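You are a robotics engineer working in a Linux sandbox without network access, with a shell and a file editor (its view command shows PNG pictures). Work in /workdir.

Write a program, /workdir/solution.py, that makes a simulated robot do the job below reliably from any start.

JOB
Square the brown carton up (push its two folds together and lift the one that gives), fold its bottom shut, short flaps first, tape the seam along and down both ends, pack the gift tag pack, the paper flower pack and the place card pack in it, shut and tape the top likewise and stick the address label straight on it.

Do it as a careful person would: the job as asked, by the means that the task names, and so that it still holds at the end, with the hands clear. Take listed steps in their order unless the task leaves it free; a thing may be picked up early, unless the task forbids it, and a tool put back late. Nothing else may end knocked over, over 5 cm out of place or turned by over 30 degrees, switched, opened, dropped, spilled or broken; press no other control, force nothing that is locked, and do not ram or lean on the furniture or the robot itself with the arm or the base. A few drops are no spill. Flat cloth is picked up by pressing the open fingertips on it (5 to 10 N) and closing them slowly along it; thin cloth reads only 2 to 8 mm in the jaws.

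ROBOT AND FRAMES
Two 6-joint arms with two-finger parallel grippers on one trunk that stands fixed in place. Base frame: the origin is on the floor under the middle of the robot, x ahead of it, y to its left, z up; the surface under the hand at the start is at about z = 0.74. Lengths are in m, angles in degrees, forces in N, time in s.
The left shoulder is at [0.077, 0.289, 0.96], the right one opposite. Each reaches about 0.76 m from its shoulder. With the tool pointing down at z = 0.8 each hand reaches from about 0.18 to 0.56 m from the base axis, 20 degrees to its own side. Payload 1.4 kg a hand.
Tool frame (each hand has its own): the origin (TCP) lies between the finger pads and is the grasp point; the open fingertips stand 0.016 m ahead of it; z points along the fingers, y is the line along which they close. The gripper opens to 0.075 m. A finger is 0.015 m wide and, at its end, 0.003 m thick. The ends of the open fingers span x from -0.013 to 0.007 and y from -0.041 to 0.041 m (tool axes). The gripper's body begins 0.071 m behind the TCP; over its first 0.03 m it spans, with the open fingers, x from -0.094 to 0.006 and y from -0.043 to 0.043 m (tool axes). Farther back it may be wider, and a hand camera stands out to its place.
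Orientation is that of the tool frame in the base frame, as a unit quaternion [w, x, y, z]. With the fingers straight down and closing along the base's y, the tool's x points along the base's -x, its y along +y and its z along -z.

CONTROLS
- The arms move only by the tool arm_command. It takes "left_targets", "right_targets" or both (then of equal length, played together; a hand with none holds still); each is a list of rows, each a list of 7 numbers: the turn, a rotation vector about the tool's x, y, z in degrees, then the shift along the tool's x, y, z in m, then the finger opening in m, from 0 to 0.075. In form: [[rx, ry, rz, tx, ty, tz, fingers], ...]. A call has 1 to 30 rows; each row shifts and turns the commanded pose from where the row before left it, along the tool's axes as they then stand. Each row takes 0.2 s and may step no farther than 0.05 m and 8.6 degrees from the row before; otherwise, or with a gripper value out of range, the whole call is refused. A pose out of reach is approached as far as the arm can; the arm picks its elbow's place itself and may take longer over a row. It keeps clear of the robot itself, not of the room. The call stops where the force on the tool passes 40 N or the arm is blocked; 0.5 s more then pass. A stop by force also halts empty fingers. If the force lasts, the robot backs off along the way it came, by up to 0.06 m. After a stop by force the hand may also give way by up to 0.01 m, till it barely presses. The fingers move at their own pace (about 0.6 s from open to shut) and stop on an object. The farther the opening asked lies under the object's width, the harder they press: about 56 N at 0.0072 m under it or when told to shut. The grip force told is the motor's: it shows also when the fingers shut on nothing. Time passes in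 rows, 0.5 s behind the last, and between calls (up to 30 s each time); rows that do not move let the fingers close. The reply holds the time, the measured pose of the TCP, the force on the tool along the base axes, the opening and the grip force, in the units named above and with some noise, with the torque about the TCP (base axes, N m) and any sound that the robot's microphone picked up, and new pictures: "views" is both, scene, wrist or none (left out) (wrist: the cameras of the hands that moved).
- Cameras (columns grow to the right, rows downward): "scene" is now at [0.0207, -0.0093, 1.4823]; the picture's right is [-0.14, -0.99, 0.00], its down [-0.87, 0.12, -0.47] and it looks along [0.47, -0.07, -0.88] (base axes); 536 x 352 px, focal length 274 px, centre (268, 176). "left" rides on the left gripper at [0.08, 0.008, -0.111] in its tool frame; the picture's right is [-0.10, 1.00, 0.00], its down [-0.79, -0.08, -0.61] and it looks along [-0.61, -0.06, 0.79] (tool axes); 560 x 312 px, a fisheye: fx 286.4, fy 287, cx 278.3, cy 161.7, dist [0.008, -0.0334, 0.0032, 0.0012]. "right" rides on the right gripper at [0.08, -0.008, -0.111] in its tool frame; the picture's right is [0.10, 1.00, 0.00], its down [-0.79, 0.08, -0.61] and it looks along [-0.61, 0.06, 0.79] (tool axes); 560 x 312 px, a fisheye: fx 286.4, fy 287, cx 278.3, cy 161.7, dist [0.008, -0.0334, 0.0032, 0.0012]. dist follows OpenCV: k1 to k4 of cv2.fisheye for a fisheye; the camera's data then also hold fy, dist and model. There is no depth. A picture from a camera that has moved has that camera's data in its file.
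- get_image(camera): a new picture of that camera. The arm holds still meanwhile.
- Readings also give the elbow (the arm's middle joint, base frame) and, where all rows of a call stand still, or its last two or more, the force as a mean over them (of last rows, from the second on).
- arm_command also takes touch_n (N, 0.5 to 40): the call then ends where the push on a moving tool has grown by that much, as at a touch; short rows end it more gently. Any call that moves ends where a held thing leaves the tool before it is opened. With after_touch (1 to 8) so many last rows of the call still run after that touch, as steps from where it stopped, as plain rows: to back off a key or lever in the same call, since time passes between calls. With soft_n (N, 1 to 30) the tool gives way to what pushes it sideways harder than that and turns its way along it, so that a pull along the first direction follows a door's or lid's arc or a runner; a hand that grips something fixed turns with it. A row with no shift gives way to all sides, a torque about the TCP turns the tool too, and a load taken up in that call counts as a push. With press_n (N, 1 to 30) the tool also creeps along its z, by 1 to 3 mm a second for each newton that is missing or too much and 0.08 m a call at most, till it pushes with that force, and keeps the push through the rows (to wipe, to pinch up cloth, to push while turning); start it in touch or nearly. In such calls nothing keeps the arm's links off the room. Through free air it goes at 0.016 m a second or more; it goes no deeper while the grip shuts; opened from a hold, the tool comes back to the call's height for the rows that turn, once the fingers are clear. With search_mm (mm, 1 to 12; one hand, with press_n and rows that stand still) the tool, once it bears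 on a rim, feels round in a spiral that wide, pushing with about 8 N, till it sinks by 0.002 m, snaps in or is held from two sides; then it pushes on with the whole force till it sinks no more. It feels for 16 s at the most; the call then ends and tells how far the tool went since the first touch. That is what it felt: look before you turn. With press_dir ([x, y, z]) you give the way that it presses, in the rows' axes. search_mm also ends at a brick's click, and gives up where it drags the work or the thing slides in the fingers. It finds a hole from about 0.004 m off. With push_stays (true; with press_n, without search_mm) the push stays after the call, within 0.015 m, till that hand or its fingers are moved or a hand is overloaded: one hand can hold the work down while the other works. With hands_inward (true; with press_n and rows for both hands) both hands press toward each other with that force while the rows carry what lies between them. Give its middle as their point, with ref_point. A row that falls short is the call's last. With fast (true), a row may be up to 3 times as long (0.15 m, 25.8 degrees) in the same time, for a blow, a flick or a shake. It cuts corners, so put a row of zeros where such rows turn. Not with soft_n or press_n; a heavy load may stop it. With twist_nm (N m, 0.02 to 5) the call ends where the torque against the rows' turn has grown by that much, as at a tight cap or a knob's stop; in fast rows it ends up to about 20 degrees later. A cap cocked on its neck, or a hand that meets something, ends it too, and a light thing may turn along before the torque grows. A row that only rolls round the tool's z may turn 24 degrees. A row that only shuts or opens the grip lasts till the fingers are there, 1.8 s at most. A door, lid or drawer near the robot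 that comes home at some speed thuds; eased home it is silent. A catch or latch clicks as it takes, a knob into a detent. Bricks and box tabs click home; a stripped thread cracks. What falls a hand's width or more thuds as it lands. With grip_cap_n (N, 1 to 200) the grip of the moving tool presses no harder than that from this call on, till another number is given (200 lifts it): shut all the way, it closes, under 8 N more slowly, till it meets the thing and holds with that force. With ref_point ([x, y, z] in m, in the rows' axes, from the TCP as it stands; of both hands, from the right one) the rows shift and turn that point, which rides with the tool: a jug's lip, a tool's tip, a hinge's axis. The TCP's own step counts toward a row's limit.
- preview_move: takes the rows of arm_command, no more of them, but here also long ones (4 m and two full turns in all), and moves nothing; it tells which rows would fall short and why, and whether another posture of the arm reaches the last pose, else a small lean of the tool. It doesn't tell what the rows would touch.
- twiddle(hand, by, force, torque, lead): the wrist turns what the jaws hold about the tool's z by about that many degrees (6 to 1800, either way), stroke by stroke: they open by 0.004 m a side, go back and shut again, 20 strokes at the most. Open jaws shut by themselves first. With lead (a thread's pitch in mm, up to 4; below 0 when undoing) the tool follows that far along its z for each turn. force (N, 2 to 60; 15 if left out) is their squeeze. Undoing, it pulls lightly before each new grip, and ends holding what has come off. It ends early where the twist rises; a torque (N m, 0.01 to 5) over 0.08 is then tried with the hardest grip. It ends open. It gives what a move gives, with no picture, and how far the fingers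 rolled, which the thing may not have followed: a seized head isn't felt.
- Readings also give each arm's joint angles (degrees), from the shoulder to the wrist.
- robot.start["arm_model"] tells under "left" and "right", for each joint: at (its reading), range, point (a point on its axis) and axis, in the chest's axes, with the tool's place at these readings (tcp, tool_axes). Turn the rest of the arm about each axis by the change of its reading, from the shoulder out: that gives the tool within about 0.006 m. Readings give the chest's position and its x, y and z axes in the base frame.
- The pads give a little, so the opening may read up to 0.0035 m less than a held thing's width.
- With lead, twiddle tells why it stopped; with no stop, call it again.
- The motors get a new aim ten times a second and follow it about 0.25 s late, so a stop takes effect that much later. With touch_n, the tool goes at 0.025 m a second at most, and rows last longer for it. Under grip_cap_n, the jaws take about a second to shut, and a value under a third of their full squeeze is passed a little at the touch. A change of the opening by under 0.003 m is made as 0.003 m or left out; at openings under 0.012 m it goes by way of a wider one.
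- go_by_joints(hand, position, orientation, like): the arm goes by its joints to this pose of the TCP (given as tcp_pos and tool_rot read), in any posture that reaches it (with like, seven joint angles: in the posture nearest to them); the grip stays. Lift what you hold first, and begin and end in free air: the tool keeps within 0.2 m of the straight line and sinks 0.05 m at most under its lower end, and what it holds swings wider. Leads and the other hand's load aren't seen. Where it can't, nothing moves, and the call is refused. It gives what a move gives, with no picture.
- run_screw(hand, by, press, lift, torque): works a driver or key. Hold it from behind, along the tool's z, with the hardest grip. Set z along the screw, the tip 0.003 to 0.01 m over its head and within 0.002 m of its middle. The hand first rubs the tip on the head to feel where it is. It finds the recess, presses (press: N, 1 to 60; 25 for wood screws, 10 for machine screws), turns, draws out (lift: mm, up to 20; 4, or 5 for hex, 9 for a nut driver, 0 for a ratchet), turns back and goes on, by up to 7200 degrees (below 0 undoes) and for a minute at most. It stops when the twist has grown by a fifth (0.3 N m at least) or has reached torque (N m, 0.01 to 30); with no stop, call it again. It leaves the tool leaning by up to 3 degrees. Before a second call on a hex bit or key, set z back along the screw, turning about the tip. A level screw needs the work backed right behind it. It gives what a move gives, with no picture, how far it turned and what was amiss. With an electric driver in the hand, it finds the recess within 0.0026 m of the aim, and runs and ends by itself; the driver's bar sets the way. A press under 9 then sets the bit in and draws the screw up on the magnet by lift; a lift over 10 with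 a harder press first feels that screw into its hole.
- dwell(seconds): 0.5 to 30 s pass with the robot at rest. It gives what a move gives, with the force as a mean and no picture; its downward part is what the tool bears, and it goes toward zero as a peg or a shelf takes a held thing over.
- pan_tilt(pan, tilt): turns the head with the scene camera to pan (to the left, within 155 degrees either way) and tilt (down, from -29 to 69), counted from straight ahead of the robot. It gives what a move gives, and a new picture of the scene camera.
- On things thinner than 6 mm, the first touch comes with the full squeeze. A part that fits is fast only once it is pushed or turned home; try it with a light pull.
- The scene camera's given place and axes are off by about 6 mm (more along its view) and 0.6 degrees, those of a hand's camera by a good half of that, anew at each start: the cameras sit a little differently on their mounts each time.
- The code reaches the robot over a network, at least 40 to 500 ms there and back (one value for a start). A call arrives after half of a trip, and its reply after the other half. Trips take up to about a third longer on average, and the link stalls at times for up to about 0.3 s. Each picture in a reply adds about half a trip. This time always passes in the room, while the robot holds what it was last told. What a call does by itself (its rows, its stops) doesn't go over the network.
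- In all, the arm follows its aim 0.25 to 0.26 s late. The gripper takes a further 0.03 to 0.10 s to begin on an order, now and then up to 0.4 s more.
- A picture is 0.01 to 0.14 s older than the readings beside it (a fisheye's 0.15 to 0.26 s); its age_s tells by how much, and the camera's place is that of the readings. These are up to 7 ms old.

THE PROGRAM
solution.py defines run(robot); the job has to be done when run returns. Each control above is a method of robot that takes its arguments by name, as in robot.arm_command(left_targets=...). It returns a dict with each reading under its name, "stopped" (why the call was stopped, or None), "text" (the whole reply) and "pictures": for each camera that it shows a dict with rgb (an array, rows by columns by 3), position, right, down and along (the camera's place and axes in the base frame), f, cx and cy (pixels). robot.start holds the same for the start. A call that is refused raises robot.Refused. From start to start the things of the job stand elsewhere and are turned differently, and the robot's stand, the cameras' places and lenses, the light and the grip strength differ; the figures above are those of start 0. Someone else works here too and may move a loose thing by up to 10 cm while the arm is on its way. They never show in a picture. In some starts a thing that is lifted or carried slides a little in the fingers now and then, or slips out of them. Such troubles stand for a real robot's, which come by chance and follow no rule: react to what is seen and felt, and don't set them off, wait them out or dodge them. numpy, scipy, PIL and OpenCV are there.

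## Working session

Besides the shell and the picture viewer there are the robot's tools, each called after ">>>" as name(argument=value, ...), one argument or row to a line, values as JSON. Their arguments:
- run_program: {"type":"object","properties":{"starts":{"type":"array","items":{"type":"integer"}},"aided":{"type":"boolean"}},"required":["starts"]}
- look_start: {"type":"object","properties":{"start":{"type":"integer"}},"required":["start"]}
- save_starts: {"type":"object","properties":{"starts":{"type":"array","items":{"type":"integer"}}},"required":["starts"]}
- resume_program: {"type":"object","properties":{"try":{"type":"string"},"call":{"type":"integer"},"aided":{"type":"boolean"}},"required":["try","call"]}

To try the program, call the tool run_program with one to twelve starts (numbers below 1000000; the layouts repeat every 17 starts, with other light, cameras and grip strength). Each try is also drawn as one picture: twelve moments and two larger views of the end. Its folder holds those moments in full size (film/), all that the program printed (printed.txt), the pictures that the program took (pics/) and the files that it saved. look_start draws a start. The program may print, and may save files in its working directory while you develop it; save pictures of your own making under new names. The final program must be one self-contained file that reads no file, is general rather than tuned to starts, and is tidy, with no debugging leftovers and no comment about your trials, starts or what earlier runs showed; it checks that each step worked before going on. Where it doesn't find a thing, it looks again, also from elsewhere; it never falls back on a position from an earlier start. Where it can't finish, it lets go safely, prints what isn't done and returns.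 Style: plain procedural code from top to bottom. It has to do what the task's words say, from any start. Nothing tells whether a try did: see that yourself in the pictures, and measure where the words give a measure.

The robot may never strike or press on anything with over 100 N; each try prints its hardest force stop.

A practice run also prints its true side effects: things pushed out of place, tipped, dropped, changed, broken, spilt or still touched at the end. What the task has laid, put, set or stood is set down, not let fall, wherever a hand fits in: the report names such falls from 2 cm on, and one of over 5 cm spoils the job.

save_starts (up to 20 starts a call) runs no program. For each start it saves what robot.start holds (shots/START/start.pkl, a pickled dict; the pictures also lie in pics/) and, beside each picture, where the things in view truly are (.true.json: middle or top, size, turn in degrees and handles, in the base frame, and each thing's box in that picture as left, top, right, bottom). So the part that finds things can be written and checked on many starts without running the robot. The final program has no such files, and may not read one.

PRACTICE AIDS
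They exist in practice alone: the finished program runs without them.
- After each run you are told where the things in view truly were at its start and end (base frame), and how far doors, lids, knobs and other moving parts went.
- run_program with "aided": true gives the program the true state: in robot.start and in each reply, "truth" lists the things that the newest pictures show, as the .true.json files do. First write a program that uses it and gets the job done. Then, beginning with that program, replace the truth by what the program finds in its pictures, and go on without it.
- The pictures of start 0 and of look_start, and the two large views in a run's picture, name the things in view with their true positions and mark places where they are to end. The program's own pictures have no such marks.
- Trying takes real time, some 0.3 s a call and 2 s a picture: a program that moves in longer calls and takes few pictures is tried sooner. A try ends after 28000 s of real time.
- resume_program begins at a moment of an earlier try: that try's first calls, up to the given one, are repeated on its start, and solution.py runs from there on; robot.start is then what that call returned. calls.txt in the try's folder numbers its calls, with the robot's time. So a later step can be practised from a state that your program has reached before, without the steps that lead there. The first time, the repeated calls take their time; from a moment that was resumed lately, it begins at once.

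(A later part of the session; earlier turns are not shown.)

```bash
cd /workdir; cat dev/job.py
```

```text
def tru(r=None):
    r = r or shot('scene')
    T = {t['name']: t for t in r['truth']}
    S.setdefault('T', {}).update(T)
    return T


def report(tag=''):
    T = tru()
    a = [t['now'] if 'back' not in n else 180 - t['now'] for n, t in T.items() if n.endswith('wall')]
    fl = ['%s%s %.0f' % (n.split()[2][0], n.split()[3][0].upper(), t['now']) for n, t in T.items() if 'flap' in n]
    c = T.get('brown carton', {})
    print('   ', tag, 'wall', np.round(a[:1], 1), c.get('centre'), c.get('yaw'), c.get('tilt'), 'in', T.get('brown carton inside', {}).get('top'), ' '.join(sorted(fl, key=lambda s: s[1] + s[0])),
          [t for n, t in T.items() if 'tape' in n and 'gun' not in n])
    return T


PARK_G = rot(Z, 35)
PARK_O = vec(0.36, -0.58, 0.769) - PARK_G @ vec(-0.2, 0.033, 0)


def park_gun():
    t = S['T']['blue tape gun']
    G = rot(Z, t['yaw'])
    o = np.array(t['centre']) + G @ vec(0.141, -0.05, 0)
    hold = vec(-0.213, 0.033, -0.005)
    p0, p1 = o + G @ hold, PARK_O + PARK_G @ hold
    go(right=[(p0 + Z * 0.09, G @ DOWN, 0.06), (p0, G @ DOWN)])
    go(right=(None, None, 0.0), hold=2)
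    go(right=[(p0 + Z * 0.035, G @ DOWN), (p1 + Z * 0.035, PARK_G @ DOWN), (p1, PARK_G @ DOWN)], step=0.02)
    go(right=(None, None, 0.06), hold=2)
    go(right=(p1 + Z * 0.09, None))


def square(over=138, shift=0.055):
    t = S['T']['brown carton']
    W = rot(Z, t['yaw'] + 90)
    a, b = W[:, 0], W[:, 1]
    fold = np.array([*t['centre'][:2], 0]) + b * 0.11

    def at(y, z):
        return fold + b * y + Z * z

    def tilt(d):
        return W @ rot(X, d) @ rot(Y, -20) @ DOWN

    def arc(th, tr, f, shift=0.0, d=0.012):
        an = math.radians(th)
        R = tilt(tr)
        c = at(shift - 0.207 - 0.152 * math.cos(an), 0.744 + 0.152 * math.sin(an))
        return push('right', c + d * R[:, 2] - 0.004 * W @ rot(X, tr) @ Y, R, W @ vec(*f))

    def lf(tl, f, shift=0.0, z=0.745, fz=-6):
        return push('left', at(0.006 + shift, z), tilt(-tl), W @ vec(0, -f, fz))
    RL, RR = tilt(-20), tilt(3)
    go(left=(tipat(at(0.004, 0.80), RL), RL, 0.0), right=(tipat(at(-0.38, 0.82), RR), RR, 0.0))
    go(left=(tipat(at(0.006, 0.75), RL), RL, 0.0), right=(tipat(at(-0.38, 0.75), RR), RR, 0.0), step=0.02)
    go(left=lf(20, 2), right=push('right', at(-0.378, 0.742), RR, [0, 0, -2]), step=0.01)
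    go(left=lf(20, 18), right=push('right', at(-0.358, 0.742), RR, W @ vec(0, 22, -1)), step=0.012, turn=4)
    go(left=[lf(20, 18), lf(20, 11), lf(20, 6, fz=-4), lf(20, 3, fz=-2), lf(20, 2, z=0.747, fz=0)],
       right=[arc(9, 3, [0, 22, -1], 0, 0.008), arc(16, 3, [0, 14, -1]), arc(30, 0, [0, 8, -1]), arc(45, -5, [0, 4, -1]), arc(60, -15, [0, 3, -1])], step=0.012, turn=4)
    go(left=[lf(20, 2, z=0.752, fz=0), lf(22, 2, z=0.76, fz=0)], right=[arc(72, -22, [0, 3, -1]), arc(84, -30, [0, 3, -1])], step=0.012, turn=4)
    report('84')
    go(left=lf(25, 3, -shift, z=0.76, fz=0), right=arc(84, -30, [0, 2, -1], -shift), step=0.012, turn=4)
    report('shifted')
    go(left=lf(35, 1, -shift + 0.002, z=0.756, fz=0), right=arc(98, -40, [0, 3, -8], -shift), step=0.012, turn=4)
    report('98')
    R = tilt(-35)
    go(left=[(tipat(at(0.035 - shift, 0.81), R), R), (tipat(at(0.16, 0.92) - a * 0.05, R), R)])
    go(right=[arc(th, -35, [0, 1, -4], -shift) for th in (115, 128, over)], step=0.012, turn=4)
    S['robot'].dwell(seconds=8)
    report('over')
    go(right=[arc(th, -30, [0, 0, -1], -shift) for th in (120, 105, 90)] + [(tipat(at(-0.25 - shift, 0.91), tilt(-25)), tilt(-25)), (tipat(at(-0.30 - shift, 0.93), tilt(-10)), tilt(-10))], step=0.015, turn=5)
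    return report('rest')


def clasp_pose(h, spin):
    s = SIDE[h]
    if h == 'left':
        return rot(Y, spin - 60) @ rot(X, -60) @ rot(Z, -90) @ DOWN
    return rot(Y, spin - 72) @ rot(X, 50) @ rot(Z, -90) @ DOWN


def turn_over(c0, yaw0, c1, yaw1, way):
    """Takes the carton between both hands by its ends and gives it a quarter turn about its length."""
    s0, s1 = (0, 90) if way > 0 else (90, 0)

    def hands(c, yaw, spin, out, f):
        W = rot(Z, yaw)
        return {h: push(h, c + W @ Y * SIDE[h] * (0.111 + out), W @ clasp_pose(h, spin), W @ Y * -SIDE[h] * f + Z * 0.5 * (f > 0), 0.04) for h in HANDS}

    def run(ways, **kw):
        go(**{h: [w[h] for w in ways] for h in HANDS}, **kw)
    top = 0.897
    w = hands(vec(c0[0], c0[1], 0.93), yaw0, s0, 0.05, 0)
    J = {h: jway(h, *w[h]) for h in HANDS}
    go(**J, turn=8.5, step=0.045)
    run([hands(c0, yaw0, s0, 0.03, 0)])
    run([hands(c0, yaw0, s0, 0.0, 1), hands(c0, yaw0, s0, 0.0, 7)], step=0.01)
    ways = []
    for k in np.linspace(0, 1, 7):
        c = c0 + (c1 - c0) * k
        c[2] = top - 0.015 * (k in (0, 1))
        ways.append(hands(c, yaw0 + (yaw1 - yaw0) * k, s0 + (s1 - s0) * k, 0, 7))
    run(ways + [hands(c1 - Z * 0.004, yaw1, s1, 0, 7)], step=0.015, turn=5)
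    report('turned')
    run([hands(c1, yaw1, s1, 0, 0), hands(c1, yaw1, s1, 0.04, 0)], step=0.012)


def stand_up(c0, yaw0, c1, yaw1):
    """Pinches the upper flap that faces the robot and stands the carton on its far end."""
    def pinch(hinge, yaw, slope, g, out=0.0):
        F = rot(Z, yaw) @ rot(Y, slope)
        z = F @ rot(Z, -10) @ X
        return hinge - F[:, 0] * (0.052 + out), frame(z, np.cross(-F[:, 2], z)), g
    W0, W1 = rot(Z, yaw0), rot(Z, yaw1)
    h0 = vec(*c0[:2], 0.894) + W0 @ vec(-0.0455, 0, 0)
    low = h0 + W0 @ vec(-0.012, 0, -0.022)
    go(right=jway('right', *pinch(low + Z * 0.02, yaw0, 35, 0.07, 0.07)), step=0.045, turn=8.5)
    go(right=[pinch(low, yaw0, 35, 0.07, 0.04), pinch(low, yaw0, 35, 0.07)], step=0.02)
    go(right=pinch(h0, yaw0, 35, 0.0), hold=3, step=0.01)
    report('pinched')
    foot = vec(*c1[:2], TABLE) + W1 @ vec(-0.075, 0, 0)

    def over(t, lift=0.0):
        return foot + W1 @ rot(Y, t) @ vec(-0.167, 0, 0.15) + Z * lift
    mid = (h0 + over(68)) / 2
    go(right=[pinch(vec(mid[0], mid[1], 0.96), (yaw0 + yaw1) / 2, 60, 0.0), pinch(over(68, 0.02), yaw1, 75, 0.0)], step=0.02, turn=6)
    report('hung')
    go(right=[pinch(over(68), yaw1, 75, 0.0), pinch(over(78), yaw1, 76, 0.0), pinch(over(90), yaw1, 76, 0.0)], step=0.012, turn=5)
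    report('stood')
    go(right=pinch(over(90), yaw1, 76, 0.05), hold=2)
    go(right=pinch(over(90), yaw1, 65, 0.05, 0.055), step=0.02)
    report('free')


def short_flaps(c, yaw, rim, over=130, wait=6):
    W = rot(Z, yaw)

    def tip(h, a, r=0.047, out=0.0):
        s = SIDE[h]
        F = W @ rot(X, s * a)
        return vec(*c[:2], rim - 0.004) + W @ Y * s * 0.108 + F @ vec(0, s * (0.004 + out), r)
    R = {}
    for h in HANDS:
        wish = W @ rot(X, -SIDE[h] * 38) @ rot(Z, -SIDE[h] * 90) @ DOWN
        R[h] = wish @ posture(h, [tip(h, 0, out=0.03), tip(h, 60), tip(h, over)], [wish] * 3, stiff=(1, 3, 1))
        print(h, rotvec(wish.T @ R[h]))

    def way(h, *a, **k):
        return tipat(tip(h, *a, **k), R[h]), R[h], 0.0
    go(**{h: jway(h, *way(h, 0, 0.10, 0.04)) for h in HANDS}, step=0.045, turn=8.5)
    go(**{h: [way(h, 0, out=0.03)] for h in HANDS}, step=0.02)
    go(**{h: [way(h, 0)] + [way(h, a) for a in (15, 30, 45)] for h in HANDS}, step=0.01)
    report('45')
    go(**{h: [way(h, a) for a in (60, 75, 90)] for h in HANDS}, step=0.01)
    report('90')
    go(**{h: [way(h, a) for a in (105, 120, over)] for h in HANDS}, step=0.01)
    S['robot'].dwell(seconds=wait)
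    report('over')
    go(**{h: [way(h, a) for a in (110, 90, 70, 50)] + [way(h, 30, 0.11, 0.02)] for h in HANDS}, step=0.015)
    report('rest')


def long_flaps(c, yaw, rim, wait=10):
    W = rot(Z, yaw)
    R = {'left': W @ rot(X, -45) @ rot(Y, -35) @ rot(Z, -90) @ DOWN, 'right': W @ rot(X, 46) @ rot(Y, -4) @ DOWN}

    def way(h, a, fu=0, fv=0, up=0.0):
        s, an = SIDE[h], math.radians(a)
        u = 0.076 * math.sin(an) - 0.025
        v = max(0.076 * math.cos(an) - 0.008, u / max(math.tan(an), 1e-3) + 0.003)
        return push(h, vec(*c[:2], rim + v + up) + W @ vec(s * (0.076 - u), s * 0.035, 0), R[h], W @ vec(-s * fu, 0, -fv), 0.0)

    def run(ways, **kw):
        go(**{h: [way(h, *w) for w in ways] for h in HANDS}, **kw)
    go(**{h: [(S['cmd'][h][0] * (1, 1, 0) + Z * (rim + 0.11), None)] + jway(h, *way(h, 0, up=0.03)) for h in HANDS}, step=0.03)
    run([(0, 0, 0, 0.005), (0, 1, 1), (10, 2.5, 6), (20, 3, 8)], step=0.008)
    report('20')
    run([(32, 3, 8), (45, 2, 7)], step=0.01)
    report('45')
    run([(60, 1, 7), (75, 0.5, 7), (90, 0, 8)], step=0.01)
    S['robot'].dwell(seconds=wait)
    report('90')
    run([(75,), (60,), (50,), (45, 0, 0, 0.04)], step=0.015)
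    report('rest')


def get_gun():
    t = S['T']['blue tape gun']
    G = rot(Z, t['yaw'])
    o = np.array(t['centre']) + G @ vec(0.141, -0.05, 0)
    go(right=jway('right', o + G @ GP + Z * 0.10, G @ GR, 0.06), turn=8.5, step=0.045)
    go(right=(o + G @ GP, G @ GR), step=0.02)
    go(right=(None, None, 0.0), hold=2)
    go(right=gun_way(o + Z * 0.17, G), step=0.03)


def hold_seam(c, yaw, rim, w=0.06, f=12):
    W = rot(Z, yaw)
    R = W @ rot(X, -48) @ rot(Z, -90) @ DOWN
    p = vec(*c[:2], rim) + W @ Y * w
    go(left=[(tipat(p + Z * 0.08, R), R, 0.045)])
    go(left=[push('left', p + Z * 0.04, R, -Z * 2), push('left', p + Z * 0.02, R, -Z * 8), push('left', p + Z * 0.003, R, -Z * f)], step=0.012)


def gun_true():
    T = S['T']
    t = T.get('blue tape gun')
    o, G = gun_read()
    print('      gun read', o.round(3), 'true', t['centre'], 'exp', (o - G @ vec(0.141, -0.05, 0)).round(3), [n for n in T if 'tape' in n])


def sync(h, p, R):
    S['last'] = S['robot'].go_by_joints(hand=h, position=[float(v) for v in p], orientation=mat_to_quat(R))
    S['n'] += 1
    S['cmd'][h] = (np.asarray(p, float), R)


def put_gun(o=PARK_O, G=PARK_G):
    go(right=[gun_way(o + Z * 0.17, G), gun_way(o + Z * 0.03, G)], step=0.04)
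    go(right=[gun_way(o + Z * 0.006, G), (o + G @ GP, G @ GR)], step=0.01)
    go(right=(None, None, 0.06), hold=2)
    go(right=(o + G @ GP + Z * 0.12, G @ GR))


def aim(az, tilt, roll):
    return rot(Z, az) @ rot(Y, -tilt) @ rot(Z, roll - az) @ DOWN


def spin(c0, c1, psi0, psi1, rim, loc, n):
    R = {'left': aim(-45, 50, 0), 'right': aim(42, 34, 0)}

    def way(h, k, out=0.0, up=0.0):
        W = rot(Z, psi0 + (psi1 - psi0) * k)
        return tipat(c0 + (c1 - c0) * k + Z * (rim - 0.02 + up) + W @ (vec(*loc, 0) + vec(*n, 0) * (0.005 + out)) * SIDE[h], R[h]), R[h], 0.0
    go(**{h: jway(h, *way(h, 0, 0.015, 0.045)) for h in HANDS}, step=0.045, turn=8.5)
    go(**{h: [way(h, 0, 0.015), way(h, 0)] + [way(h, k) for k in np.linspace(0, 1, 10)[1:]] + [way(h, 1, 0.015), way(h, 1, 0.02, 0.06)] for h in HANDS}, step=0.02)


def box_true(rim):
    T = report()
    t = T['brown carton']
    return vec(*t['centre'][:2], 0) + rot(Z, t['yaw']) @ Y * (0.0755 if t['centre'][2] > 0.83 else -0.0755), (t['yaw'] + 90 + 90) % 180 - 90


def take_gun(o=PARK_O, G=PARK_G):
    go(right=jway('right', o + G @ GP + Z * 0.10, G @ GR, 0.06), turn=8.5, step=0.045)
    go(right=(o + G @ GP, G @ GR), step=0.02)
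    go(right=(None, None, 0.0), hold=2)
    go(right=gun_way(o + Z * 0.17, G), step=0.03)


def swing(o0, G0, o1, G1, n=8):
    v = np.radians(rotvec(G0.T @ G1))
    return [gun_way(o0 + (o1 - o0) * k, G0 @ Rot.from_rotvec(v * k).as_matrix()) for k in np.linspace(0, 1, n + 1)[1:]]


def settle(h, p, R, g=None):
    q, Q = pose(h)
    d = p - q
    go(**{h: (S['cmd'][h][0] + d, None, g)})


def seam_hand(c, psi, rim, up, f, back=0.0):
    W = rot(Z, psi)
    return push('left', c + W @ Y * 0.07 + Z * (rim + up), W @ rot(X, -48) @ rot(Z, -90) @ DOWN, -Z * f - W @ Y * back, 0.052)


def hold_seam(c, psi, rim):
    go(left=jway('left', *seam_hand(c, psi, rim, 0.08, 0)), step=0.045, turn=8.5)
    go(left=[seam_hand(c, psi, rim, *w) for w in ((0.04, 2), (0.02, 8), (0.003, 13))], step=0.012)


def unhold(c, psi, rim):
    go(left=[seam_hand(c, psi, rim, 0.003, 0), seam_hand(c, psi, rim, 0.07, 0)], step=0.02)


def take_gun(o=PARK_O, G=PARK_G):
    go(right=jway('right', o + G @ GP + Z * 0.10, G @ GR, 0.06), turn=8.5, step=0.045)
    go(right=(o + G @ GP + Z * 0.01, G @ GR), step=0.02)
    settle('right', o + G @ GP, G @ GR)
    go(right=(None, None, 0.0), hold=2)
    go(right=gun_way(o + Z * 0.06, G), step=0.02)


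def put_gun(o0, G0, o=PARK_O, G=PARK_G):
    go(right=swing(o0, G0, o + Z * 0.06, G), step=0.045)
    d = (o - gun_read()[0]) * (1, 1, 0)
    go(right=[gun_way(o + d + Z * 0.006, G), (o + d + G @ GP, G @ GR)], step=0.015)
    go(right=(None, None, 0.06), hold=2)
    go(right=(o + G @ GP + Z * 0.12, G @ GR))


def strip(c, psi, rim, e=96, F=7):
    W = rot(Z, psi); u = W @ Y; n = W @ X
    G = gun_axes(u, e)
    off = vec(0, 0, 0.012)
    def at(s, z): return c + u * s + Z * (rim + z) + off
    def do(*ws, step=0.01, back=0):
        r = go(right=[gun_way(at(s, z), G, f) for s, z, f in ws], left=[seam_hand(c, psi, rim, 0.003, 13, back)], step=step)
        o, _ = gun_read()
        print(ws[-1][:2], 'read s %.3f z %.3f v %.3f' % ((o - c) @ u, o[2] - rim, (o - c) @ n), force('right'), heard(r))
        return (o - c) @ u, o[2] - rim, (o - c) @ n
    N = np.zeros(3)
    go(right=swing(PARK_O + Z * 0.06, PARK_G, at(-0.22, 0.05), G), step=0.045)
    s, z0, v = do((0.0, 0.05, N), step=0.03)
    off -= n * v
    shot('left')
    s, z, v = do((0.0, -0.008, N))
    off[2] = z - 0.0125 - (z0 - 0.05 - off[2])
    print('off', off)
    s, z, v = do((0.0, 0.0125, -Z * F), (0.025, 0.0125, -Z * F))
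    off -= n * v
    shot('left')
    s, z, v = do((-0.05, 0.0125, -Z * F))
    off -= n * v
    s, z1, v = do((-0.11, 0.0125, -Z * F))
    shot('left')
    for k in range(4):
        s, z, v = do((-0.135 - 0.012 * k, 0.0125, -Z * F))
        if z < z1 - 0.012:
            break
    s, z, v = do((-0.14, -0.025, N), step=0.02)
    off -= n * v
    s, z, v = do((-0.1225, -0.025, u * 6), back=6)
    off -= n * v
    do((-0.1225, -0.06, u * 6 - Z), back=6)
    do((-0.1225, -0.01, u * 6 + Z), back=6)
    do((-0.1225, 0.02, u * 6 + Z), back=6)
    do((-0.12, 0.045, N), (-0.23, 0.05, N), step=0.03)
    return at(-0.23, 0.05), G


def half_turn(c1, rim):
    c, psi = box_true(rim)
    spin(c, c1, psi, -102, rim, (-0.075, 0.075), (-1, 0))
    c, psi = box_true(rim)
    spin(c, c1, psi % 180, -5, rim, (0.055, 0.11), (0, 1))
    return box_true(rim)


def flip(c0, psi0, c1, F=10):
    RR = aim(60, 45, 0)

    def way(c, psi, z, th, b, out, f):
        B = rot(Z, psi) @ rot(Y, th - 12)
        u = B @ Y
        R = B @ rot(X, b - 90) @ rot(Z, -90) @ DOWN
        edge = R[:, 0] * (0.005 if b > 5 else -0.007 if b < -5 else 0)
        return {'left': push('left', c + Z * z + u * (0.111 + out) - edge, R, -u * f + Z * 0.06 * f, 0.05),
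                'right': push('right', c + Z * z - u * (0.113 + out), RR, u * f + Z * 0.06 * f, 0.0)}

    def run(ways, **kw):
        go(**{h: [w[h] for w in ways] for h in HANDS}, **kw)
    w = way(c0, psi0, 0.93, 0, 30, 0.04, 0)
    go(**{h: jway(h, *w[h]) for h in HANDS}, turn=8.5, step=0.045)
    run([way(c0, psi0, 0.847, 0, 28, 0.025, 0)], step=0.025)
    run([way(c0, psi0, 0.847, 0, 28, 0.0, 1), way(c0, psi0, 0.847, 0, 28, 0.0, F)], step=0.01)
    report('clasped')
    ways = [way(c0, psi0, 0.87, 0, 28, 0, F)]
    for k in np.linspace(0, 1, 13)[1:]:
        ways.append(way(c0 + (c1 - c0) * min(1, 2 * k), np.interp(k, [0, 0.5, 1], [psi0, -10, -20]), np.interp(k, [0, 0.15, 0.6, 1], [0.87, 0.895, 0.895, 0.83]),
                        180 * k, np.interp(k, [0, 0.5, 1], [28, -5, -40]), 0, F))
    run(ways[:7], step=0.015, turn=6)
    report('half')
    run(ways[7:], step=0.015, turn=6)
    report('turned')
    run([way(c1, -20, 0.796, 180, -40, 0, F)], step=0.008)
    report('down')
    run([way(c1, -20, 0.80, 180, -40, 0, 0), way(c1, -20, 0.81, 180, -40, 0.025, 0), way(c1, -20, 0.93, 180, -40, 0.04, 0)], step=0.015)
    report('free')


def resync(up=0.0):
    if up:
        go(**{h: (S['cmd'][h][0] + Z * up, None) for h in HANDS})
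    for h in HANDS:
        sync(h, *pose(h))


def quarter_turn(c0, psi0, c1, psi1, F=8):
    CL = {'left': rot(X, -52) @ rot(Z, -88) @ DOWN, 'right': rot(X, 44) @ rot(Z, -66) @ DOWN}

    def way(c, psi, th, out, f):
        W = rot(Z, psi)
        return {h: push(h, c + W @ Y * SIDE[h] * (0.115 + out), W @ rot(Y, th - 73) @ CL[h], -W @ Y * SIDE[h] * f + Z * 0.06 * f, 0.0) for h in HANDS}

    def run(ways, **kw):
        go(**{h: [w[h] for w in ways] for h in HANDS}, **kw)
    top = max(c0[2], c1[2]) + 0.045
    run([way(c0 + Z * 0.03, psi0, 10, 0.03, 0), way(c0, psi0, 0, 0.025, 0)], step=0.025)
    run([way(c0, psi0, 0, 0.0, 1), way(c0, psi0, 0, 0.0, F)], step=0.01)
    ways = []
    for k in np.linspace(0, 1, 7):
        c = c0 + (c1 - c0) * k
        c[2] = np.interp(k, [0, 0.25, 0.6, 1], [c0[2] + 0.02, top, top, c1[2] + 0.02])
        ways.append(way(c, psi0 + (psi1 - psi0) * k, 90 * k, 0, F))
    run(ways[:3], step=0.015, turn=6)
    if report('30')['brown carton']['tilt'] in (0, 1, 2, 88, 89, 90):
        run([way(c0 + Z * 0.045, psi0, 30, 0.03, 0)])
        return S['T']
    run(ways[3:], step=0.015, turn=6)
    report('turned')
    run([way(c1 - Z * 0.008, psi1, 90, 0, F), way(c1 - Z * 0.004, psi1, 90, 0, 0), way(c1, psi1, 90, 0.03, 0), way(c1 + Z * 0.04, psi1, 70, 0.035, 0)], step=0.012)
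    return report('free')


def flip(c0, psi0, c1, F=8, z0=0.805, dx=-0.015, g=0.0):
    RR = aim(60, 45, 0)

    def way(c, psi, z, th, b, out, f):
        B = rot(Z, psi) @ rot(Y, th - 12)
        u = B @ Y
        R = B @ rot(X, b - 90) @ rot(Z, -90) @ DOWN
        return {'left': push('left', c + Z * z + u * (0.112 + out), R, -u * f + Z * 0.1 * f, g),
                'right': push('right', c + Z * z - u * (0.112 + out), RR, u * f + Z * 0.1 * f, 0.0)}

    def run(ways, **kw):
        go(**{h: [w[h] for w in ways] for h in HANDS}, **kw)
    c0 = c0 + rot(Z, psi0) @ X * dx
    w = way(c0, psi0, 0.93, 0, 30, 0.04, 0)
    go(**{h: jway(h, *w[h]) for h in HANDS}, turn=8.5, step=0.045)
    run([way(c0, psi0, z0, 0, 30, 0.025, 0)], step=0.025)
    run([way(c0, psi0, z0, 0, 30, 0.0, 1), way(c0, psi0, z0, 0, 30, 0.0, F)], step=0.01)
    report('clasped')
    ways = [way(c0, psi0, z0 + 0.04, 0, 30, 0, F)]
    z1 = TABLE + 0.907 - z0
    for k in np.linspace(0, 1, 13)[1:]:
        ways.append(way(c0 + (c1 - c0) * min(1, 2 * k), np.interp(k, [0, 0.5, 1], [psi0, -10, -20]), np.interp(k, [0, 0.3, 0.8, 1], [z0 + 0.04, 0.89, 0.89, z1 + 0.03]),
                        180 * k, np.interp(k, [0, 0.5, 1], [28, -5, -35]), 0, F))
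    for i in range(0, 13, 2):
        run(ways[max(0, i - 1):i + 1], step=0.015, turn=6)
        report(i * 15)
    run([way(c1, -20, z1 - 0.008, 180, -35, 0, F)], step=0.008)
    report('down')
    run([way(c1, -20, z1, 180, -35, 0, 0), way(c1, -20, z1, 180, -35, 0.025, 0), way(c1, -20, 0.95, 180, -35, 0.04, 0)], step=0.015)
    report('free')


def flip(c0, psi0, c1, F=8, z0=0.805, dx=-0.012):
    RR = aim(60, 45, 0)

    def way(c, psi, z, th, out, f):
        B = rot(Z, psi) @ rot(Y, th - 20)
        u = B @ Y
        R = B @ rot(X, np.interp(th, [0, 75, 130], [30, 5, -15]) - 90) @ rot(Z, -90) @ DOWN
        return {'left': push('left', c + Z * z + u * (0.112 + out), R, -u * f + Z * 0.1 * f, 0.0),
                'right': push('right', c + Z * z - u * (0.112 + out), RR, u * f + Z * 0.1 * f, 0.0)}

    def run(ways, **kw):
        go(**{h: [w[h] for w in ways] for h in HANDS}, **kw)
    c0 = c0 + rot(Z, psi0) @ X * dx
    w = way(c0, psi0, 0.93, 0, 0.04, 0)
    go(**{h: jway(h, *w[h]) for h in HANDS}, turn=8.5, step=0.045)
    run([way(c0, psi0, z0, 0, 0.025, 0)], step=0.025)
    run([way(c0, psi0, z0, 0, 0.0, 1), way(c0, psi0, z0, 0, 0.0, F)], step=0.01)
    z1 = TABLE + 0.907 - z0
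    for k, z, th in ((0.3, 0.845, 25), (0.6, 0.858, 55), (0.8, 0.87, 90), (0.9, 0.892, 125)):
        run([way(c0 + (c1 - c0) * k, psi0 * (1 - k), z, th, 0, F)], step=0.008, turn=6)
        report(th)
    run([way(c1, 0, z1 - 0.008, 130, 0, F)], step=0.008)
    report('down')
    run([way(c1, 0, z1, 130, 0, 0), way(c1, 0, z1, 130, 0.025, 0), way(c1, 0, 0.95, 100, 0.04, 0)], step=0.015)
    report('free')


def short_flaps(c, yaw, rim, over=150, waits=(4,), r0=0.058):
    W = rot(Z, yaw)

    def tip(h, a, r=r0, out=0.0):
        s = SIDE[h]
        F = W @ rot(X, s * a)
        return vec(*c[:2], rim - 0.004) + W @ Y * s * 0.108 + F @ vec(0, s * (0.004 + out), r)
    R = {}
    for h in HANDS:
        wish = W @ rot(X, -SIDE[h] * 26) @ rot(Z, -SIDE[h] * 90) @ DOWN
        R[h] = wish @ posture(h, [tip(h, 0, out=0.03), tip(h, 60), tip(h, over)], [wish] * 3, stiff=(1, 3, 1))
        print(h, rotvec(wish.T @ R[h]))

    def way(h, *a, **k):
        return tipat(tip(h, *a, **k), R[h]), R[h], 0.0
    go(**{h: jway(h, *way(h, 0, 0.10, 0.04)) for h in HANDS}, step=0.045, turn=8.5)
    go(**{h: [way(h, 0, out=0.03)] for h in HANDS}, step=0.02)
    go(**{h: [way(h, 0)] + [way(h, a) for a in (15, 30, 45, 60, 75, 90)] for h in HANDS}, step=0.01)
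    report('90')
    for wait in waits:
        go(**{h: [way(h, a) for a in (90, 105, 120, over)] for h in HANDS}, step=0.01)
        S['robot'].dwell(seconds=wait)
        report('over')
        go(**{h: [way(h, a) for a in (110, 90, 70, 50)] for h in HANDS}, step=0.015)
        report('rest after %s' % wait)
    go(**{h: [way(h, 30, 0.11, 0.02)] for h in HANDS}, step=0.015)
```

```bash
cd /workdir; grep -n "def short_flaps" -A32 runs/030_start0/solution.py | tail -80; grep -n "def run" -A40 runs/030_start0/solution.py | head -80; cat runs/030_start0/printed.txt | cut -c1-220
```

```text
507:def short_flaps(c, yaw, rim, over=130, wait=6):
508-    W = rot(Z, yaw)
509-
510-    def tip(h, a, r=0.047, out=0.0):
511-        s = SIDE[h]
512-        F = W @ rot(X, s * a)
513-        return vec(*c[:2], rim - 0.004) + W @ Y * s * 0.108 + F @ vec(0, s * (0.004 + out), r)
514-    R = {}
515-    for h in HANDS:
516-        wish = W @ rot(X, -SIDE[h] * 38) @ rot(Z, -SIDE[h] * 90) @ DOWN
517-        R[h] = wish @ posture(h, [tip(h, 0, out=0.03), tip(h, 60), tip(h, over)], [wish] * 3, stiff=(1, 3, 1))
518-        print(h, rotvec(wish.T @ R[h]))
519-
520-    def way(h, *a, **k):
521-        return tipat(tip(h, *a, **k), R[h]), R[h], 0.0
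522-    go(**{h: jway(h, *way(h, 0, 0.10, 0.04)) for h in HANDS}, step=0.045, turn=8.5)
523-    go(**{h: [way(h, 0, out=0.03)] for h in HANDS}, step=0.02)
524-    go(**{h: [way(h, 0)] + [way(h, a) for a in (15, 30, 45)] for h in HANDS}, step=0.01)
525-    report('45')
526-    go(**{h: [way(h, a) for a in (60, 75, 90)] for h in HANDS}, step=0.01)
527-    report('90')
528-    go(**{h: [way(h, a) for a in (105, 120, over)] for h in HANDS}, step=0.01)
529-    S['robot'].dwell(seconds=wait)
530-    report('over')
531-    go(**{h: [way(h, a) for a in (110, 90, 70, 50)] + [way(h, 30, 0.11, 0.02)] for h in HANDS}, step=0.015)
532-    report('rest')
533-
534-
535-def long_flaps(c, yaw, rim, wait=10):
536-    W = rot(Z, yaw)
537-
538-    def tip(h, a, r=0.058, out=0.0):
539-        s = SIDE[h]
462:    def run(ways, **kw):
463-        go(**{h: [w[h] for w in ways] for h in HANDS}, **kw)
464-    top = 0.897
465-    w = hands(vec(c0[0], c0[1], 0.93), yaw0, s0, 0.05, 0)
466-    J = {h: jway(h, *w[h]) for h in HANDS}
467-    go(**J, turn=8.5, step=0.045)
468-    run([hands(c0, yaw0, s0, 0.03, 0)])
469-    run([hands(c0, yaw0, s0, 0.0, 1), hands(c0, yaw0, s0, 0.0, 7)], step=0.01)
470-    ways = []
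471-    for k in np.linspace(0, 1, 7):
472-        c = c0 + (c1 - c0) * k
473-        c[2] = top - 0.015 * (k in (0, 1))
474-        ways.append(hands(c, yaw0 + (yaw1 - yaw0) * k, s0 + (s1 - s0) * k, 0, 7))
475-    run(ways + [hands(c1 - Z * 0.004, yaw1, s1, 0, 7)], step=0.015, turn=5)
476-    report('turned')
477-    run([hands(c1, yaw1, s1, 0, 0), hands(c1, yaw1, s1, 0.04, 0)], step=0.012)
478-
479-
480-def stand_up(c0, yaw0, c1, yaw1):
481-    """Pinches the upper flap that faces the robot and stands the carton on its far end."""
482-    def pinch(hinge, yaw, slope, g, out=0.0):
483-        F = rot(Z, yaw) @ rot(Y, slope)
484-        z = F @ rot(Z, -10) @ X
485-        return hinge - F[:, 0] * (0.052 + out), frame(z, np.cross(-F[:, 2], z)), g
486-    W0, W1 = rot(Z, yaw0), rot(Z, yaw1)
487-    h0 = vec(*c0[:2], 0.894) + W0 @ vec(-0.0455, 0, 0)
488-    low = h0 + W0 @ vec(-0.012, 0, -0.022)
489-    go(right=jway('right', *pinch(low + Z * 0.02, yaw0, 35, 0.07, 0.07)), step=0.045, turn=8.5)
490-    go(right=[pinch(low, yaw0, 35, 0.07, 0.04), pinch(low, yaw0, 35, 0.07)], step=0.02)
491-    go(right=pinch(h0, yaw0, 35, 0.0), hold=3, step=0.01)
492-    report('pinched')
493-    foot = vec(*c1[:2], TABLE) + W1 @ vec(-0.075, 0, 0)
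494-
495-    def over(t, lift=0.0):
496-        return foot + W1 @ rot(Y, t) @ vec(-0.167, 0, 0.15) + Z * lift
497-    mid = (h0 + over(68)) / 2
498-    go(right=[pinch(vec(mid[0], mid[1], 0.96), (yaw0 + yaw1) / 2, 60, 0.0), pinch(over(68, 0.02), yaw1, 75, 0.0)], step=0.02, turn=6)
499-    report('hung')
500-    go(right=[pinch(over(68), yaw1, 75, 0.0), pinch(over(78), yaw1, 76, 0.0), pinch(over(90), yaw1, 76, 0.0)], step=0.012, turn=5)
501-    report('stood')
502-    go(right=pinch(over(90), yaw1, 76, 0.05), hold=2)
--
561:def run(robot):
562-    init(robot); S['quiet'] = 0
563-    c, yaw, rim = (0.433, -0.150), -1, 0.907
564-    W = rot(Z, yaw)
565-    def tip(h, a, r=0.058, out=0.0):
566-        s = SIDE[h]
567-        F = W @ rot(X, s * a)
568-        return vec(*c[:2], rim - 0.004) + W @ Y * s * 0.108 + F @ vec(0, s * (0.004 + out), r)
569-    R = {h: W @ rot(X, -SIDE[h] * 26) @ rot(Z, -SIDE[h] * 90) @ DOWN for h in HANDS}
570-    def way(h, *a, **k):
571-        return tipat(tip(h, *a, **k), R[h]), R[h], 0.0
572-    for wait in (4, 10):
573-        go(**{h: [way(h, a) for a in (130, 140, 152)] for h in HANDS}, step=0.01)
574-        S['robot'].dwell(seconds=wait)
575-        report('over')
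576-        go(**{h: [way(h, a, 0.05) for a in (125, 100, 80, 65)] for h in HANDS}, step=0.015)
577-        report('rest')
578-        if wait < 10:
579-            go(**{h: [way(h, a, 0.05) for a in (80, 100, 120)] for h in HANDS}, step=0.015)
580-
581-RESUME_CALL=48
582-RESUME=b'gASVVhEAAAAAAAB9lCiMA2NtZJR9lCiMBGxlZnSUjBZudW1weS5fY29yZS5tdWx0aWFycmF5lIwMX3JlY29uc3RydWN0lJOUjAVudW1weZSMB25kYXJyYXmUk5RLAIWUQwFilIeUUpQoSwFLA4WUaAeMBWR0eXBllJOUjAJmOJSJiIeUUpQoSwOMATyUTk5OSv////9K/////0sAdJRiiUMYEdbiJrxD2z+lCgw3wx+zv/LIIJQjbuw/lHSUYmgGaAlLAIWUaAuHlFKUKEsBSwNLA4aUaBOJQ0hZ+dRV47dnP2h/u9z2/+8/xVuGwvzeQr/mcL111S7pP4SsABaRk2W/Bu7BpGC+478hNMsvXr7jv6V7l/Kq11U/y7vdQt4u6b+UdJRihpSMBXJpZ2h0lGgGaAlLAIWUaAuHlFKUKEsBSwOFlGgTiUMYK9FM/TEk2z92ePdeOtjNv47L58nObew/lHSUYmgGaAlLAIWUaAuHlFKUKEsBSwNLA4aUaBOJQ0i9FfQbRGWhP0QCTmpMwO+/xbv7oi6nvj+9ICQUhVnpvxyhqoLttac/YruqzhV54z8vV6IAv3/jvw7ppn1Wk72/AN/z4yoa6b+UdJRihpR1jARncmlwlH2UKGgDRwAAAAAAAAAAaB9HAAAAAAAAAAB1jAFulEsvjAVxdWlldJRLAIwBVJR9lCiMDGJyb3duIGNhcnRvbpR9lCiMBG5hbWWUjAxicm93biBjYXJ0b26UjAZjZW50cmWUXZQoRz/XnbItDlYER7/Cj1wo9cKPRz/rjU/fO2RaZYwEc2l6ZZRdlChHP8wo9cKPXClHP7dLxqfvnbJHP3BiTdLxqfxljAN5YXeUR8BWwAAAAAAAjAR0aWx0lEtajApmb290X3RvcF96lF2UKEc/6hR64UeuFEc/7P3ztkWhy2V1jA1naWZ0IHRhZyBwYWNrlH2UKGg1jA1naWZ0IHRhZyBwYWNrlGg3XZQoRz/XrhR64UeuRz+an752yLQ5Rz/oEGJN0vGqZWg5XZQoRz+3jU/fO2RaRz+srAgxJul5Rz+Yk3S8an76ZWg7R0A8AAAAAAAAaDxLAGg9XZQoRz/nrhR64UeuRz/ocrAgxJumZXWME2Jyb3duIGNhcnRvbiBpbnNpZGWUfZQoaDWME2Jyb3duIGNhcnRvbiBpbnNpZGWUjAN0b3CUXZQoRz/ci0OVgQYlR7/CsCDEm6XjRz/szMzMzMzNZWg5XZQoRz/Kn752yLQ5Rz/BqfvnbItEZWg7R8BWwAAAAAAAdYwRcGFwZXIgZmxvd2VyIHBhY2uUfZQoaDWMEXBhcGVyIGZsb3dlciBwYWNrlGg3XZQoRz/U/fO2RaHLRz/BiTdLxqfwRz/oOVgQYk3TZWg5XZQoRz+0euFHrhR7Rz+srAgxJul5Rz+haHKwIMScZWg7R8BjwAAAAAAAaDxLAGg9XZQoRz/nrhR64UeuRz/oxJul41P4ZXWMD3BsYWNlIGNhcmQgcGFja5R9lChoNYwPcGxhY2UgY2FyZCBwYWNrlGg3XZQoRz/cWhysCDEnRz/BiTdLxqfwRz/oKPXCj1wpZWg5XZQoRz+4k3S8an76Rz+rpeNT987ZRz+euFHrhR64ZWg7R8BiYAAAAAAAaDxLAGg9XZQoRz/nrhR64UeuRz/oo9cKPXCkZXWMDWFkZHJlc3MgbGFiZWyUfZQoaDWMDWFkZHJlc3MgbGFiZWyUaDddlChHP+FocrAgxJxHP7mZmZmZmZpHP+oUeuFHrhRlaDldlChHP7BiTdLxqfxHP7mZmZmZmZpHAAAAAAAAAABlaDtHwFaAAAAAAABoPEsAaD1dlChHP+oMSbpeNT9HP+ocrAgxJulldYweYnJvd24gY2FydG9uIGZyb250IGJvdHRvbSBmbGFwlH2UKGg1jB5icm93biBjYXJ0b24gZnJvbnQgYm90dG9tIGZsYXCUaDddlChHP9dsi0OVgQZHv8KPXCj1wo9HP+41P3ztkWhljAdoYW5kbGVzlF2UXZQoRz/XO2RaHKwIR7+752yLQ5WBRz/vKwIMSbpeZWGMBW1vdmVzlIwFdHVybnOUjARheGlzlF2UKEc/hHrhR64Ue0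c/8AAAAAAAAEcAAAAAAAAAAGWMBXBpdm90lF2UKEc/152yLQ5WBEe/wo9cKPXCj0c/7P3ztkWhy2WMA25vd5RHwBUzMzMzMzOMCXNodXRfb3BlbpRdlChHQFaAAAAAAABHAAAAAAAAAABldYwdYnJvd24gY2FydG9uIGxlZnQgYm90dG9tIGZsYXCUfZQoaDWMHWJyb3duIGNhcnRvbiBsZWZ0IGJvdHRvbSBmbGFwlGg3XZQoRz/can752yLRR7+zMzMzMzMzRz/tT987ZFodZWhhXZRdlChHP93Cj1wo9cNHv7rhR64UeuFHP+2p++dsi0RlYWhkjAV0dXJuc5RoZl2UKEc/8AAAAAAAAEe/two9cKPXCkcAAAAAAAAAAGVoaF2UKEc/3Jul41P3z0e/pHrhR64Ue0c/7N0vGp++d2VoakdAURMzMzMzM2hrXZQoR0BWgAAAAAAARwAAAAAAAAAAZXWMHWJyb3duIGNhcnRvbiBiYWNrIGJvdHRvbSBmbGFwlH2UKGg1jB1icm93biBjYXJ0b24gYmFjayBib3R0b20gZmxhcJRoN12UKEc/4N0vGp++d0e/xFocrAgxJ0c/7jU/fO2RaGVoYV2UXZQoRz/g9cKPXCj2R7/I1P3ztkWiRz/vItDlYEGJZWFoZIwFdHVybnOUaGZdlChHv4R64UeuFHtHv/AAAAAAAABHAAAAAAAAAABlaGhdlChHP+C0OVgQYk5Hv8RaHKwIMSdHP+z987ZFoctlaGpHwB2ZmZmZmZpoa12UKEdAVoAAAAAAAEcAAAAAAAAAAGV1jBZicm93biBjYXJ0b24gbGVmdCB3YWxslH2UKGg1jBZicm93biBjYXJ0b24gbGVmdCB3YWxslGg3XZQoRz/cm6XjU/fPR7+keuFHrhR7Rz/rhR64UeuFZWhkjAV0dXJuc5RoZl2UKEcAAAAAAAAAAEcAAAAAAAAAAEc/8AAAAAAAAGVoaF2UKEc/4LQ5WBBiTke/qRaHKwIMSkc/64UeuFHrhWVoakdAVWAAAAAAAGhrXZQoR0BWgAAAAAAARwAAAAAAAAAAZXWMFmJyb3duIGNhcnRvbiBiYWNrIHdhbGyUfZQoaDWMFmJyb3duIGNhcnRvbiBiYWNrIHdhbGyUaDddlChHP+C0OVgQYk5Hv8RaHKwIMSdHP+uFHrhR64VlaGSMBXR1cm5zlGhmXZQoRwAAAAAAAAAARwAAAAAAAAAARz/wAAAAAAAAZWhoXZQoRz/gm6XjU/fPR7/RJul41P30Rz/rhR64UeuFZWhqR0BXoAAAAAAAaGtdlChHQFaAAAAAAABHAAAAAAAAAABldYwbYnJvd24gY2FydG9uIGZyb250IHRvcCBmbGFwlH2UKIwEbmFtZZSMG2Jyb3duIGNhcnRvbiBmcm9udCB0b3AgZmxhcJSMBmNlbnRyZZRdlChHP9a4UeuFHrhHv8Jul41P3ztHP+jlYEGJN0xljAdoYW5kbGVzlF2UXZQoRz/WyLQ5WBBiR7/CbpeNT987Rz/n752yLQ5WZWGMBW1vdmVzlIwFdHVybnOUjARheGlzlF2UKEe/hHrhR64Ue0e/8AAAAAAAAEcAAAAAAAAAAGWMBXBpdm90lF2UKEc/1rhR64UeuEe/wm6XjU/fO0c/6hysCDEm6WWMA25vd5RHP/TMzMzMzM2MCXNodXRfb3BlbpRdlChHQFaAAAAAAABHAAAAAAAAAABldYwaYnJvd24gY2FydG9uIGxlZnQgdG9wIGZsYXCUfZQoaDWMGmJyb3duIGNhcnRvbiBsZWZ0IHRvcCBmbGFwlGg3XZQoRz/cm6XjU/fPR7+keuFHrhR7Rz/o9cKPXCj2ZWhhXZRdlChHP9ybpeNT989Hv6R64UeuFHtHP+gIMSbpeNVlYWhkjAV0dXJuc5RoZl2UKEe/8AAAAAAAAEc/two9cKPXCkcAAAAAAAAAAGVoaF2UKEc/3Jul41P3z0e/pHrhR64Ue0c/6jU/fO2RaGVoakeAAAAAAAAAAGhrXZQoR0BWgAAAAAAARwAAAAAAAAAAZXWMGmJyb3duIGNhcnRvbiBiYWNrIHRvcCBmbGFwlH2UKGg1jBpicm93biBjYXJ0b24gYmFjayB0b3AgZmxhcJRoN12UKEc/4HrhR64Ue0e/xDlYEGJN00c/6N0vGp++d2VoYV2UXZQoRz/gSbpeNT99R7/EOVgQYk3TRz/n752yLQ5WZWFoZIwFdHVybnOUaGZdlChHP4R64UeuFHtHP/AAAAAAAABHAAAAAAAAAABlaGhdlChHP+C0OVgQYk5Hv8RaHKwIMSdHP+oUeuFHrhRlaGpHQCYAAAAAAABoa12UKEdAVoAAAAAAAEcAAAAAAAAAAGV1jAxsYWJlbC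BmZWVkZXKUfZQojARuYW1llIwMbGFiZWwgZmVlZGVylIwGY2VudHJllF2UKEc/4nbItDlYEEc/uZmZmZmZmkc/6N0vGp++d2WMBHNpemWUXZQoRz++uFHrhR64Rz++NT987ZFoRz+zMzMzMzMzZYwDeWF3lEfAVoAAAAAAAIwEdGlsdJRLAIwKZm9vdF90b3BfepRdlChHP+euFHrhR65HP+oUeuFHrhRldYwNYmx1ZSB0YXBlIGd1bpR9lChouYwNYmx1ZSB0YXBlIGd1bpRou12UKEc/2ZmZmZmZmke/4MzMzMzMzUc/6Jul41P3z2VovV2UKEc/06XjU/fO2Uc/wAAAAAAAAEc/rbItDlYEGWVov0dAQIAAAAAAAGjASwBowV2UKEc/564UeuFHrkc/6Yk3S8an8GWMB2hhbmRsZXOUXZRdlChHP9UvGp++dslHv+LhR64UeuFHP+ibpeNT989lYXWMHmJyb3duIGNhcnRvbiByaWdodCBib3R0b20gZmxhcJR9lChoNYweYnJvd24gY2FydG9uIHJpZ2h0IGJvdHRvbSBmbGFwlGg3XZQoRz/cm6XjU/fPR7/NDlYEGJN1Rz/tP3ztkWhzZWhhXZRdlChHP9tDlYEGJN1Hv8k3S8an755HP+2JN0vGp/BlYWhkjAV0dXJuc5RoZl2UKEe/8AAAAAAAAEc/two9cKPXCkcAAAAAAAAAAGVoaF2UKEc/3Gp++dsi0Ue/0OVgQYk3TEc/7N0vGp++d2VoakdAUhmZmZmZmmhrXZQoR0BWgAAAAAAARwAAAAAAAAAAZXWMF2Jyb3duIGNhcnRvbiByaWdodCB3YWxslH2UKGg1jBdicm93biBjYXJ0b24gcmlnaHQgd2FsbJRoN12UKEc/3Gp++dsi0Ue/0OVgQYk3TEc/64UeuFHrhWVoZIwFdHVybnOUaGZdlChHAAAAAAAAAABHAAAAAAAAAABHP/AAAAAAAABlaGhdlChHP9edsi0OVgRHv9BR64UeuFJHP+uNT987ZFplaGpHQFVgAAAAAABoa12UKEdAVoAAAAAAAEcAAAAAAAAAAGV1jBticm93biBjYXJ0b24gcmlnaHQgdG9wIGZsYXCUfZQoaDWMG2Jyb3duIGNhcnRvbiByaWdodCB0b3AgZmxhcJRoN12UKEc/3Gp++dsi0Ue/0OVgQYk3TEc/6PXCj1wo9mVoYV2UXZQoRz/can752yLRR7/Q5WBBiTdMRz/oCDEm6XjVZWFoZIwFdHVybnOUaGZdlChHP/AAAAAAAABHv7cKPXCj1wpHAAAAAAAAAABlaGhdlChHP9xqfvnbItFHv9DlYEGJN0xHP+o1P3ztkWhlaGpHgAAAAAAAAABoa12UKEdAVoAAAAAAAEcAAAAAAAAAAGV1dXUu'
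583-
584-
585-import pickle as _pk, base64 as _b64
586-
587-
588-class Proxy:
589-    """Dev only: counts calls and keeps the program's state before each of them."""
590-
591-    def __init__(self, robot):
592-        self.r = robot
593-        self.start = robot.start
594-        self.n = RESUME_CALL
595-
596-    def keep(self):
597-        st = {k: v for k, v in S.items() if k not in ('robot', 'last', 'pic')}
598-        with open('state.pkl', 'ab') as f:
#49 t95  l [ 0.436 -0.075  0.869] e [ 1. -9.  1.] [-2. -0. -1.] F [4.6, -6.1, 1.1] g 0.0 39.7
#49 t95  r [ 0.432 -0.227  0.87 ] e [0. 7. 2.] [ 2. -0. -0.] F [0.7, 2.4, 2.5] g 0.0 43.5
#50 pic scene
    over wall [87.4] [0.358, -0.147, 0.861] -91.0 90 in [0.435, -0.148, 0.901] bB -2 fB -1 lB 152 rB 147 fT 1 lT -0 rT -0 []
   !! reach left -10.6 [ 43.  65.  14.  84.  71. -45.]
#51 t102  l [ 0.432 -0.079  0.939] e [-2. -0. -3.] [ 0.  1. -0.] F [-0.7, 0.2, -0.5] g 0.0 39.7
#51 t102  r [ 0.431 -0.218  0.94 ] e [-1.  3. -2.] [ 0.  0. -0.] F [-0.5, 0.6, -1.4] g 0.0 43.1
#52 pic scene
    rest wall [87.4] [0.358, -0.146, 0.861] -91.0 90 in [0.435, -0.147, 0.901] bB -2 fB -1 lB 92 rB 91 fT 1 lT -0 rT -0 []
   !! reach left -0.5 [ 43.  61.  24.  77.  71. -45.]
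#53 t104  l [ 0.437 -0.084  0.898] e [ 2. -4.  3.] [-1. -0. -0.] F [3.3, -5.0, 1.2] g 0.0 39.6
#53 t104  r [ 0.433 -0.217  0.898] e [1. 3. 2.] [ 0. -0. -0.] F [-0.2, 1.7, 2.2] g 0.0 43.1
#54 t105  l [ 0.434 -0.074  0.869] e [ 0. -8.  1.] [-2. -0. -0.] F [4.9, -5.4, 2.7] g 0.0 39.3
#54 t105  r [ 0.431 -0.228  0.87 ] e [-0.  6.  1.] [ 1.  0. -0.] F [2.0, 1.3, 1.6] g 0.0 43.1
#55 pic scene
    over wall [87.6] [0.359, -0.146, 0.861] -91.0 90 in [0.435, -0.148, 0.901] bB -2 fB -1 lB 153 rB 149 fT 1 lT -0 rT -0 []
   !! reach left -10.6 [ 43.  65.  14.  84.  71. -45.]
#56 t118  l [ 0.431 -0.08   0.938] e [-3. -1. -4.] [0. 0. 0.] F [-1.5, 0.9, -0.7] g 0.0 40.2
#56 t118  r [ 0.431 -0.216  0.942] e [-1.  5. -1.] [ 0.  0. -0.] F [-0.6, 0.6, -0.8] g 0.0 42.6
#57 pic scene
    rest wall [87.6] [0.359, -0.145, 0.861] -91.0 90 in [0.435, -0.146, 0.901] bB -2 fB -1 lB 93 rB 91 fT 1 lT -0 rT -0 []
```

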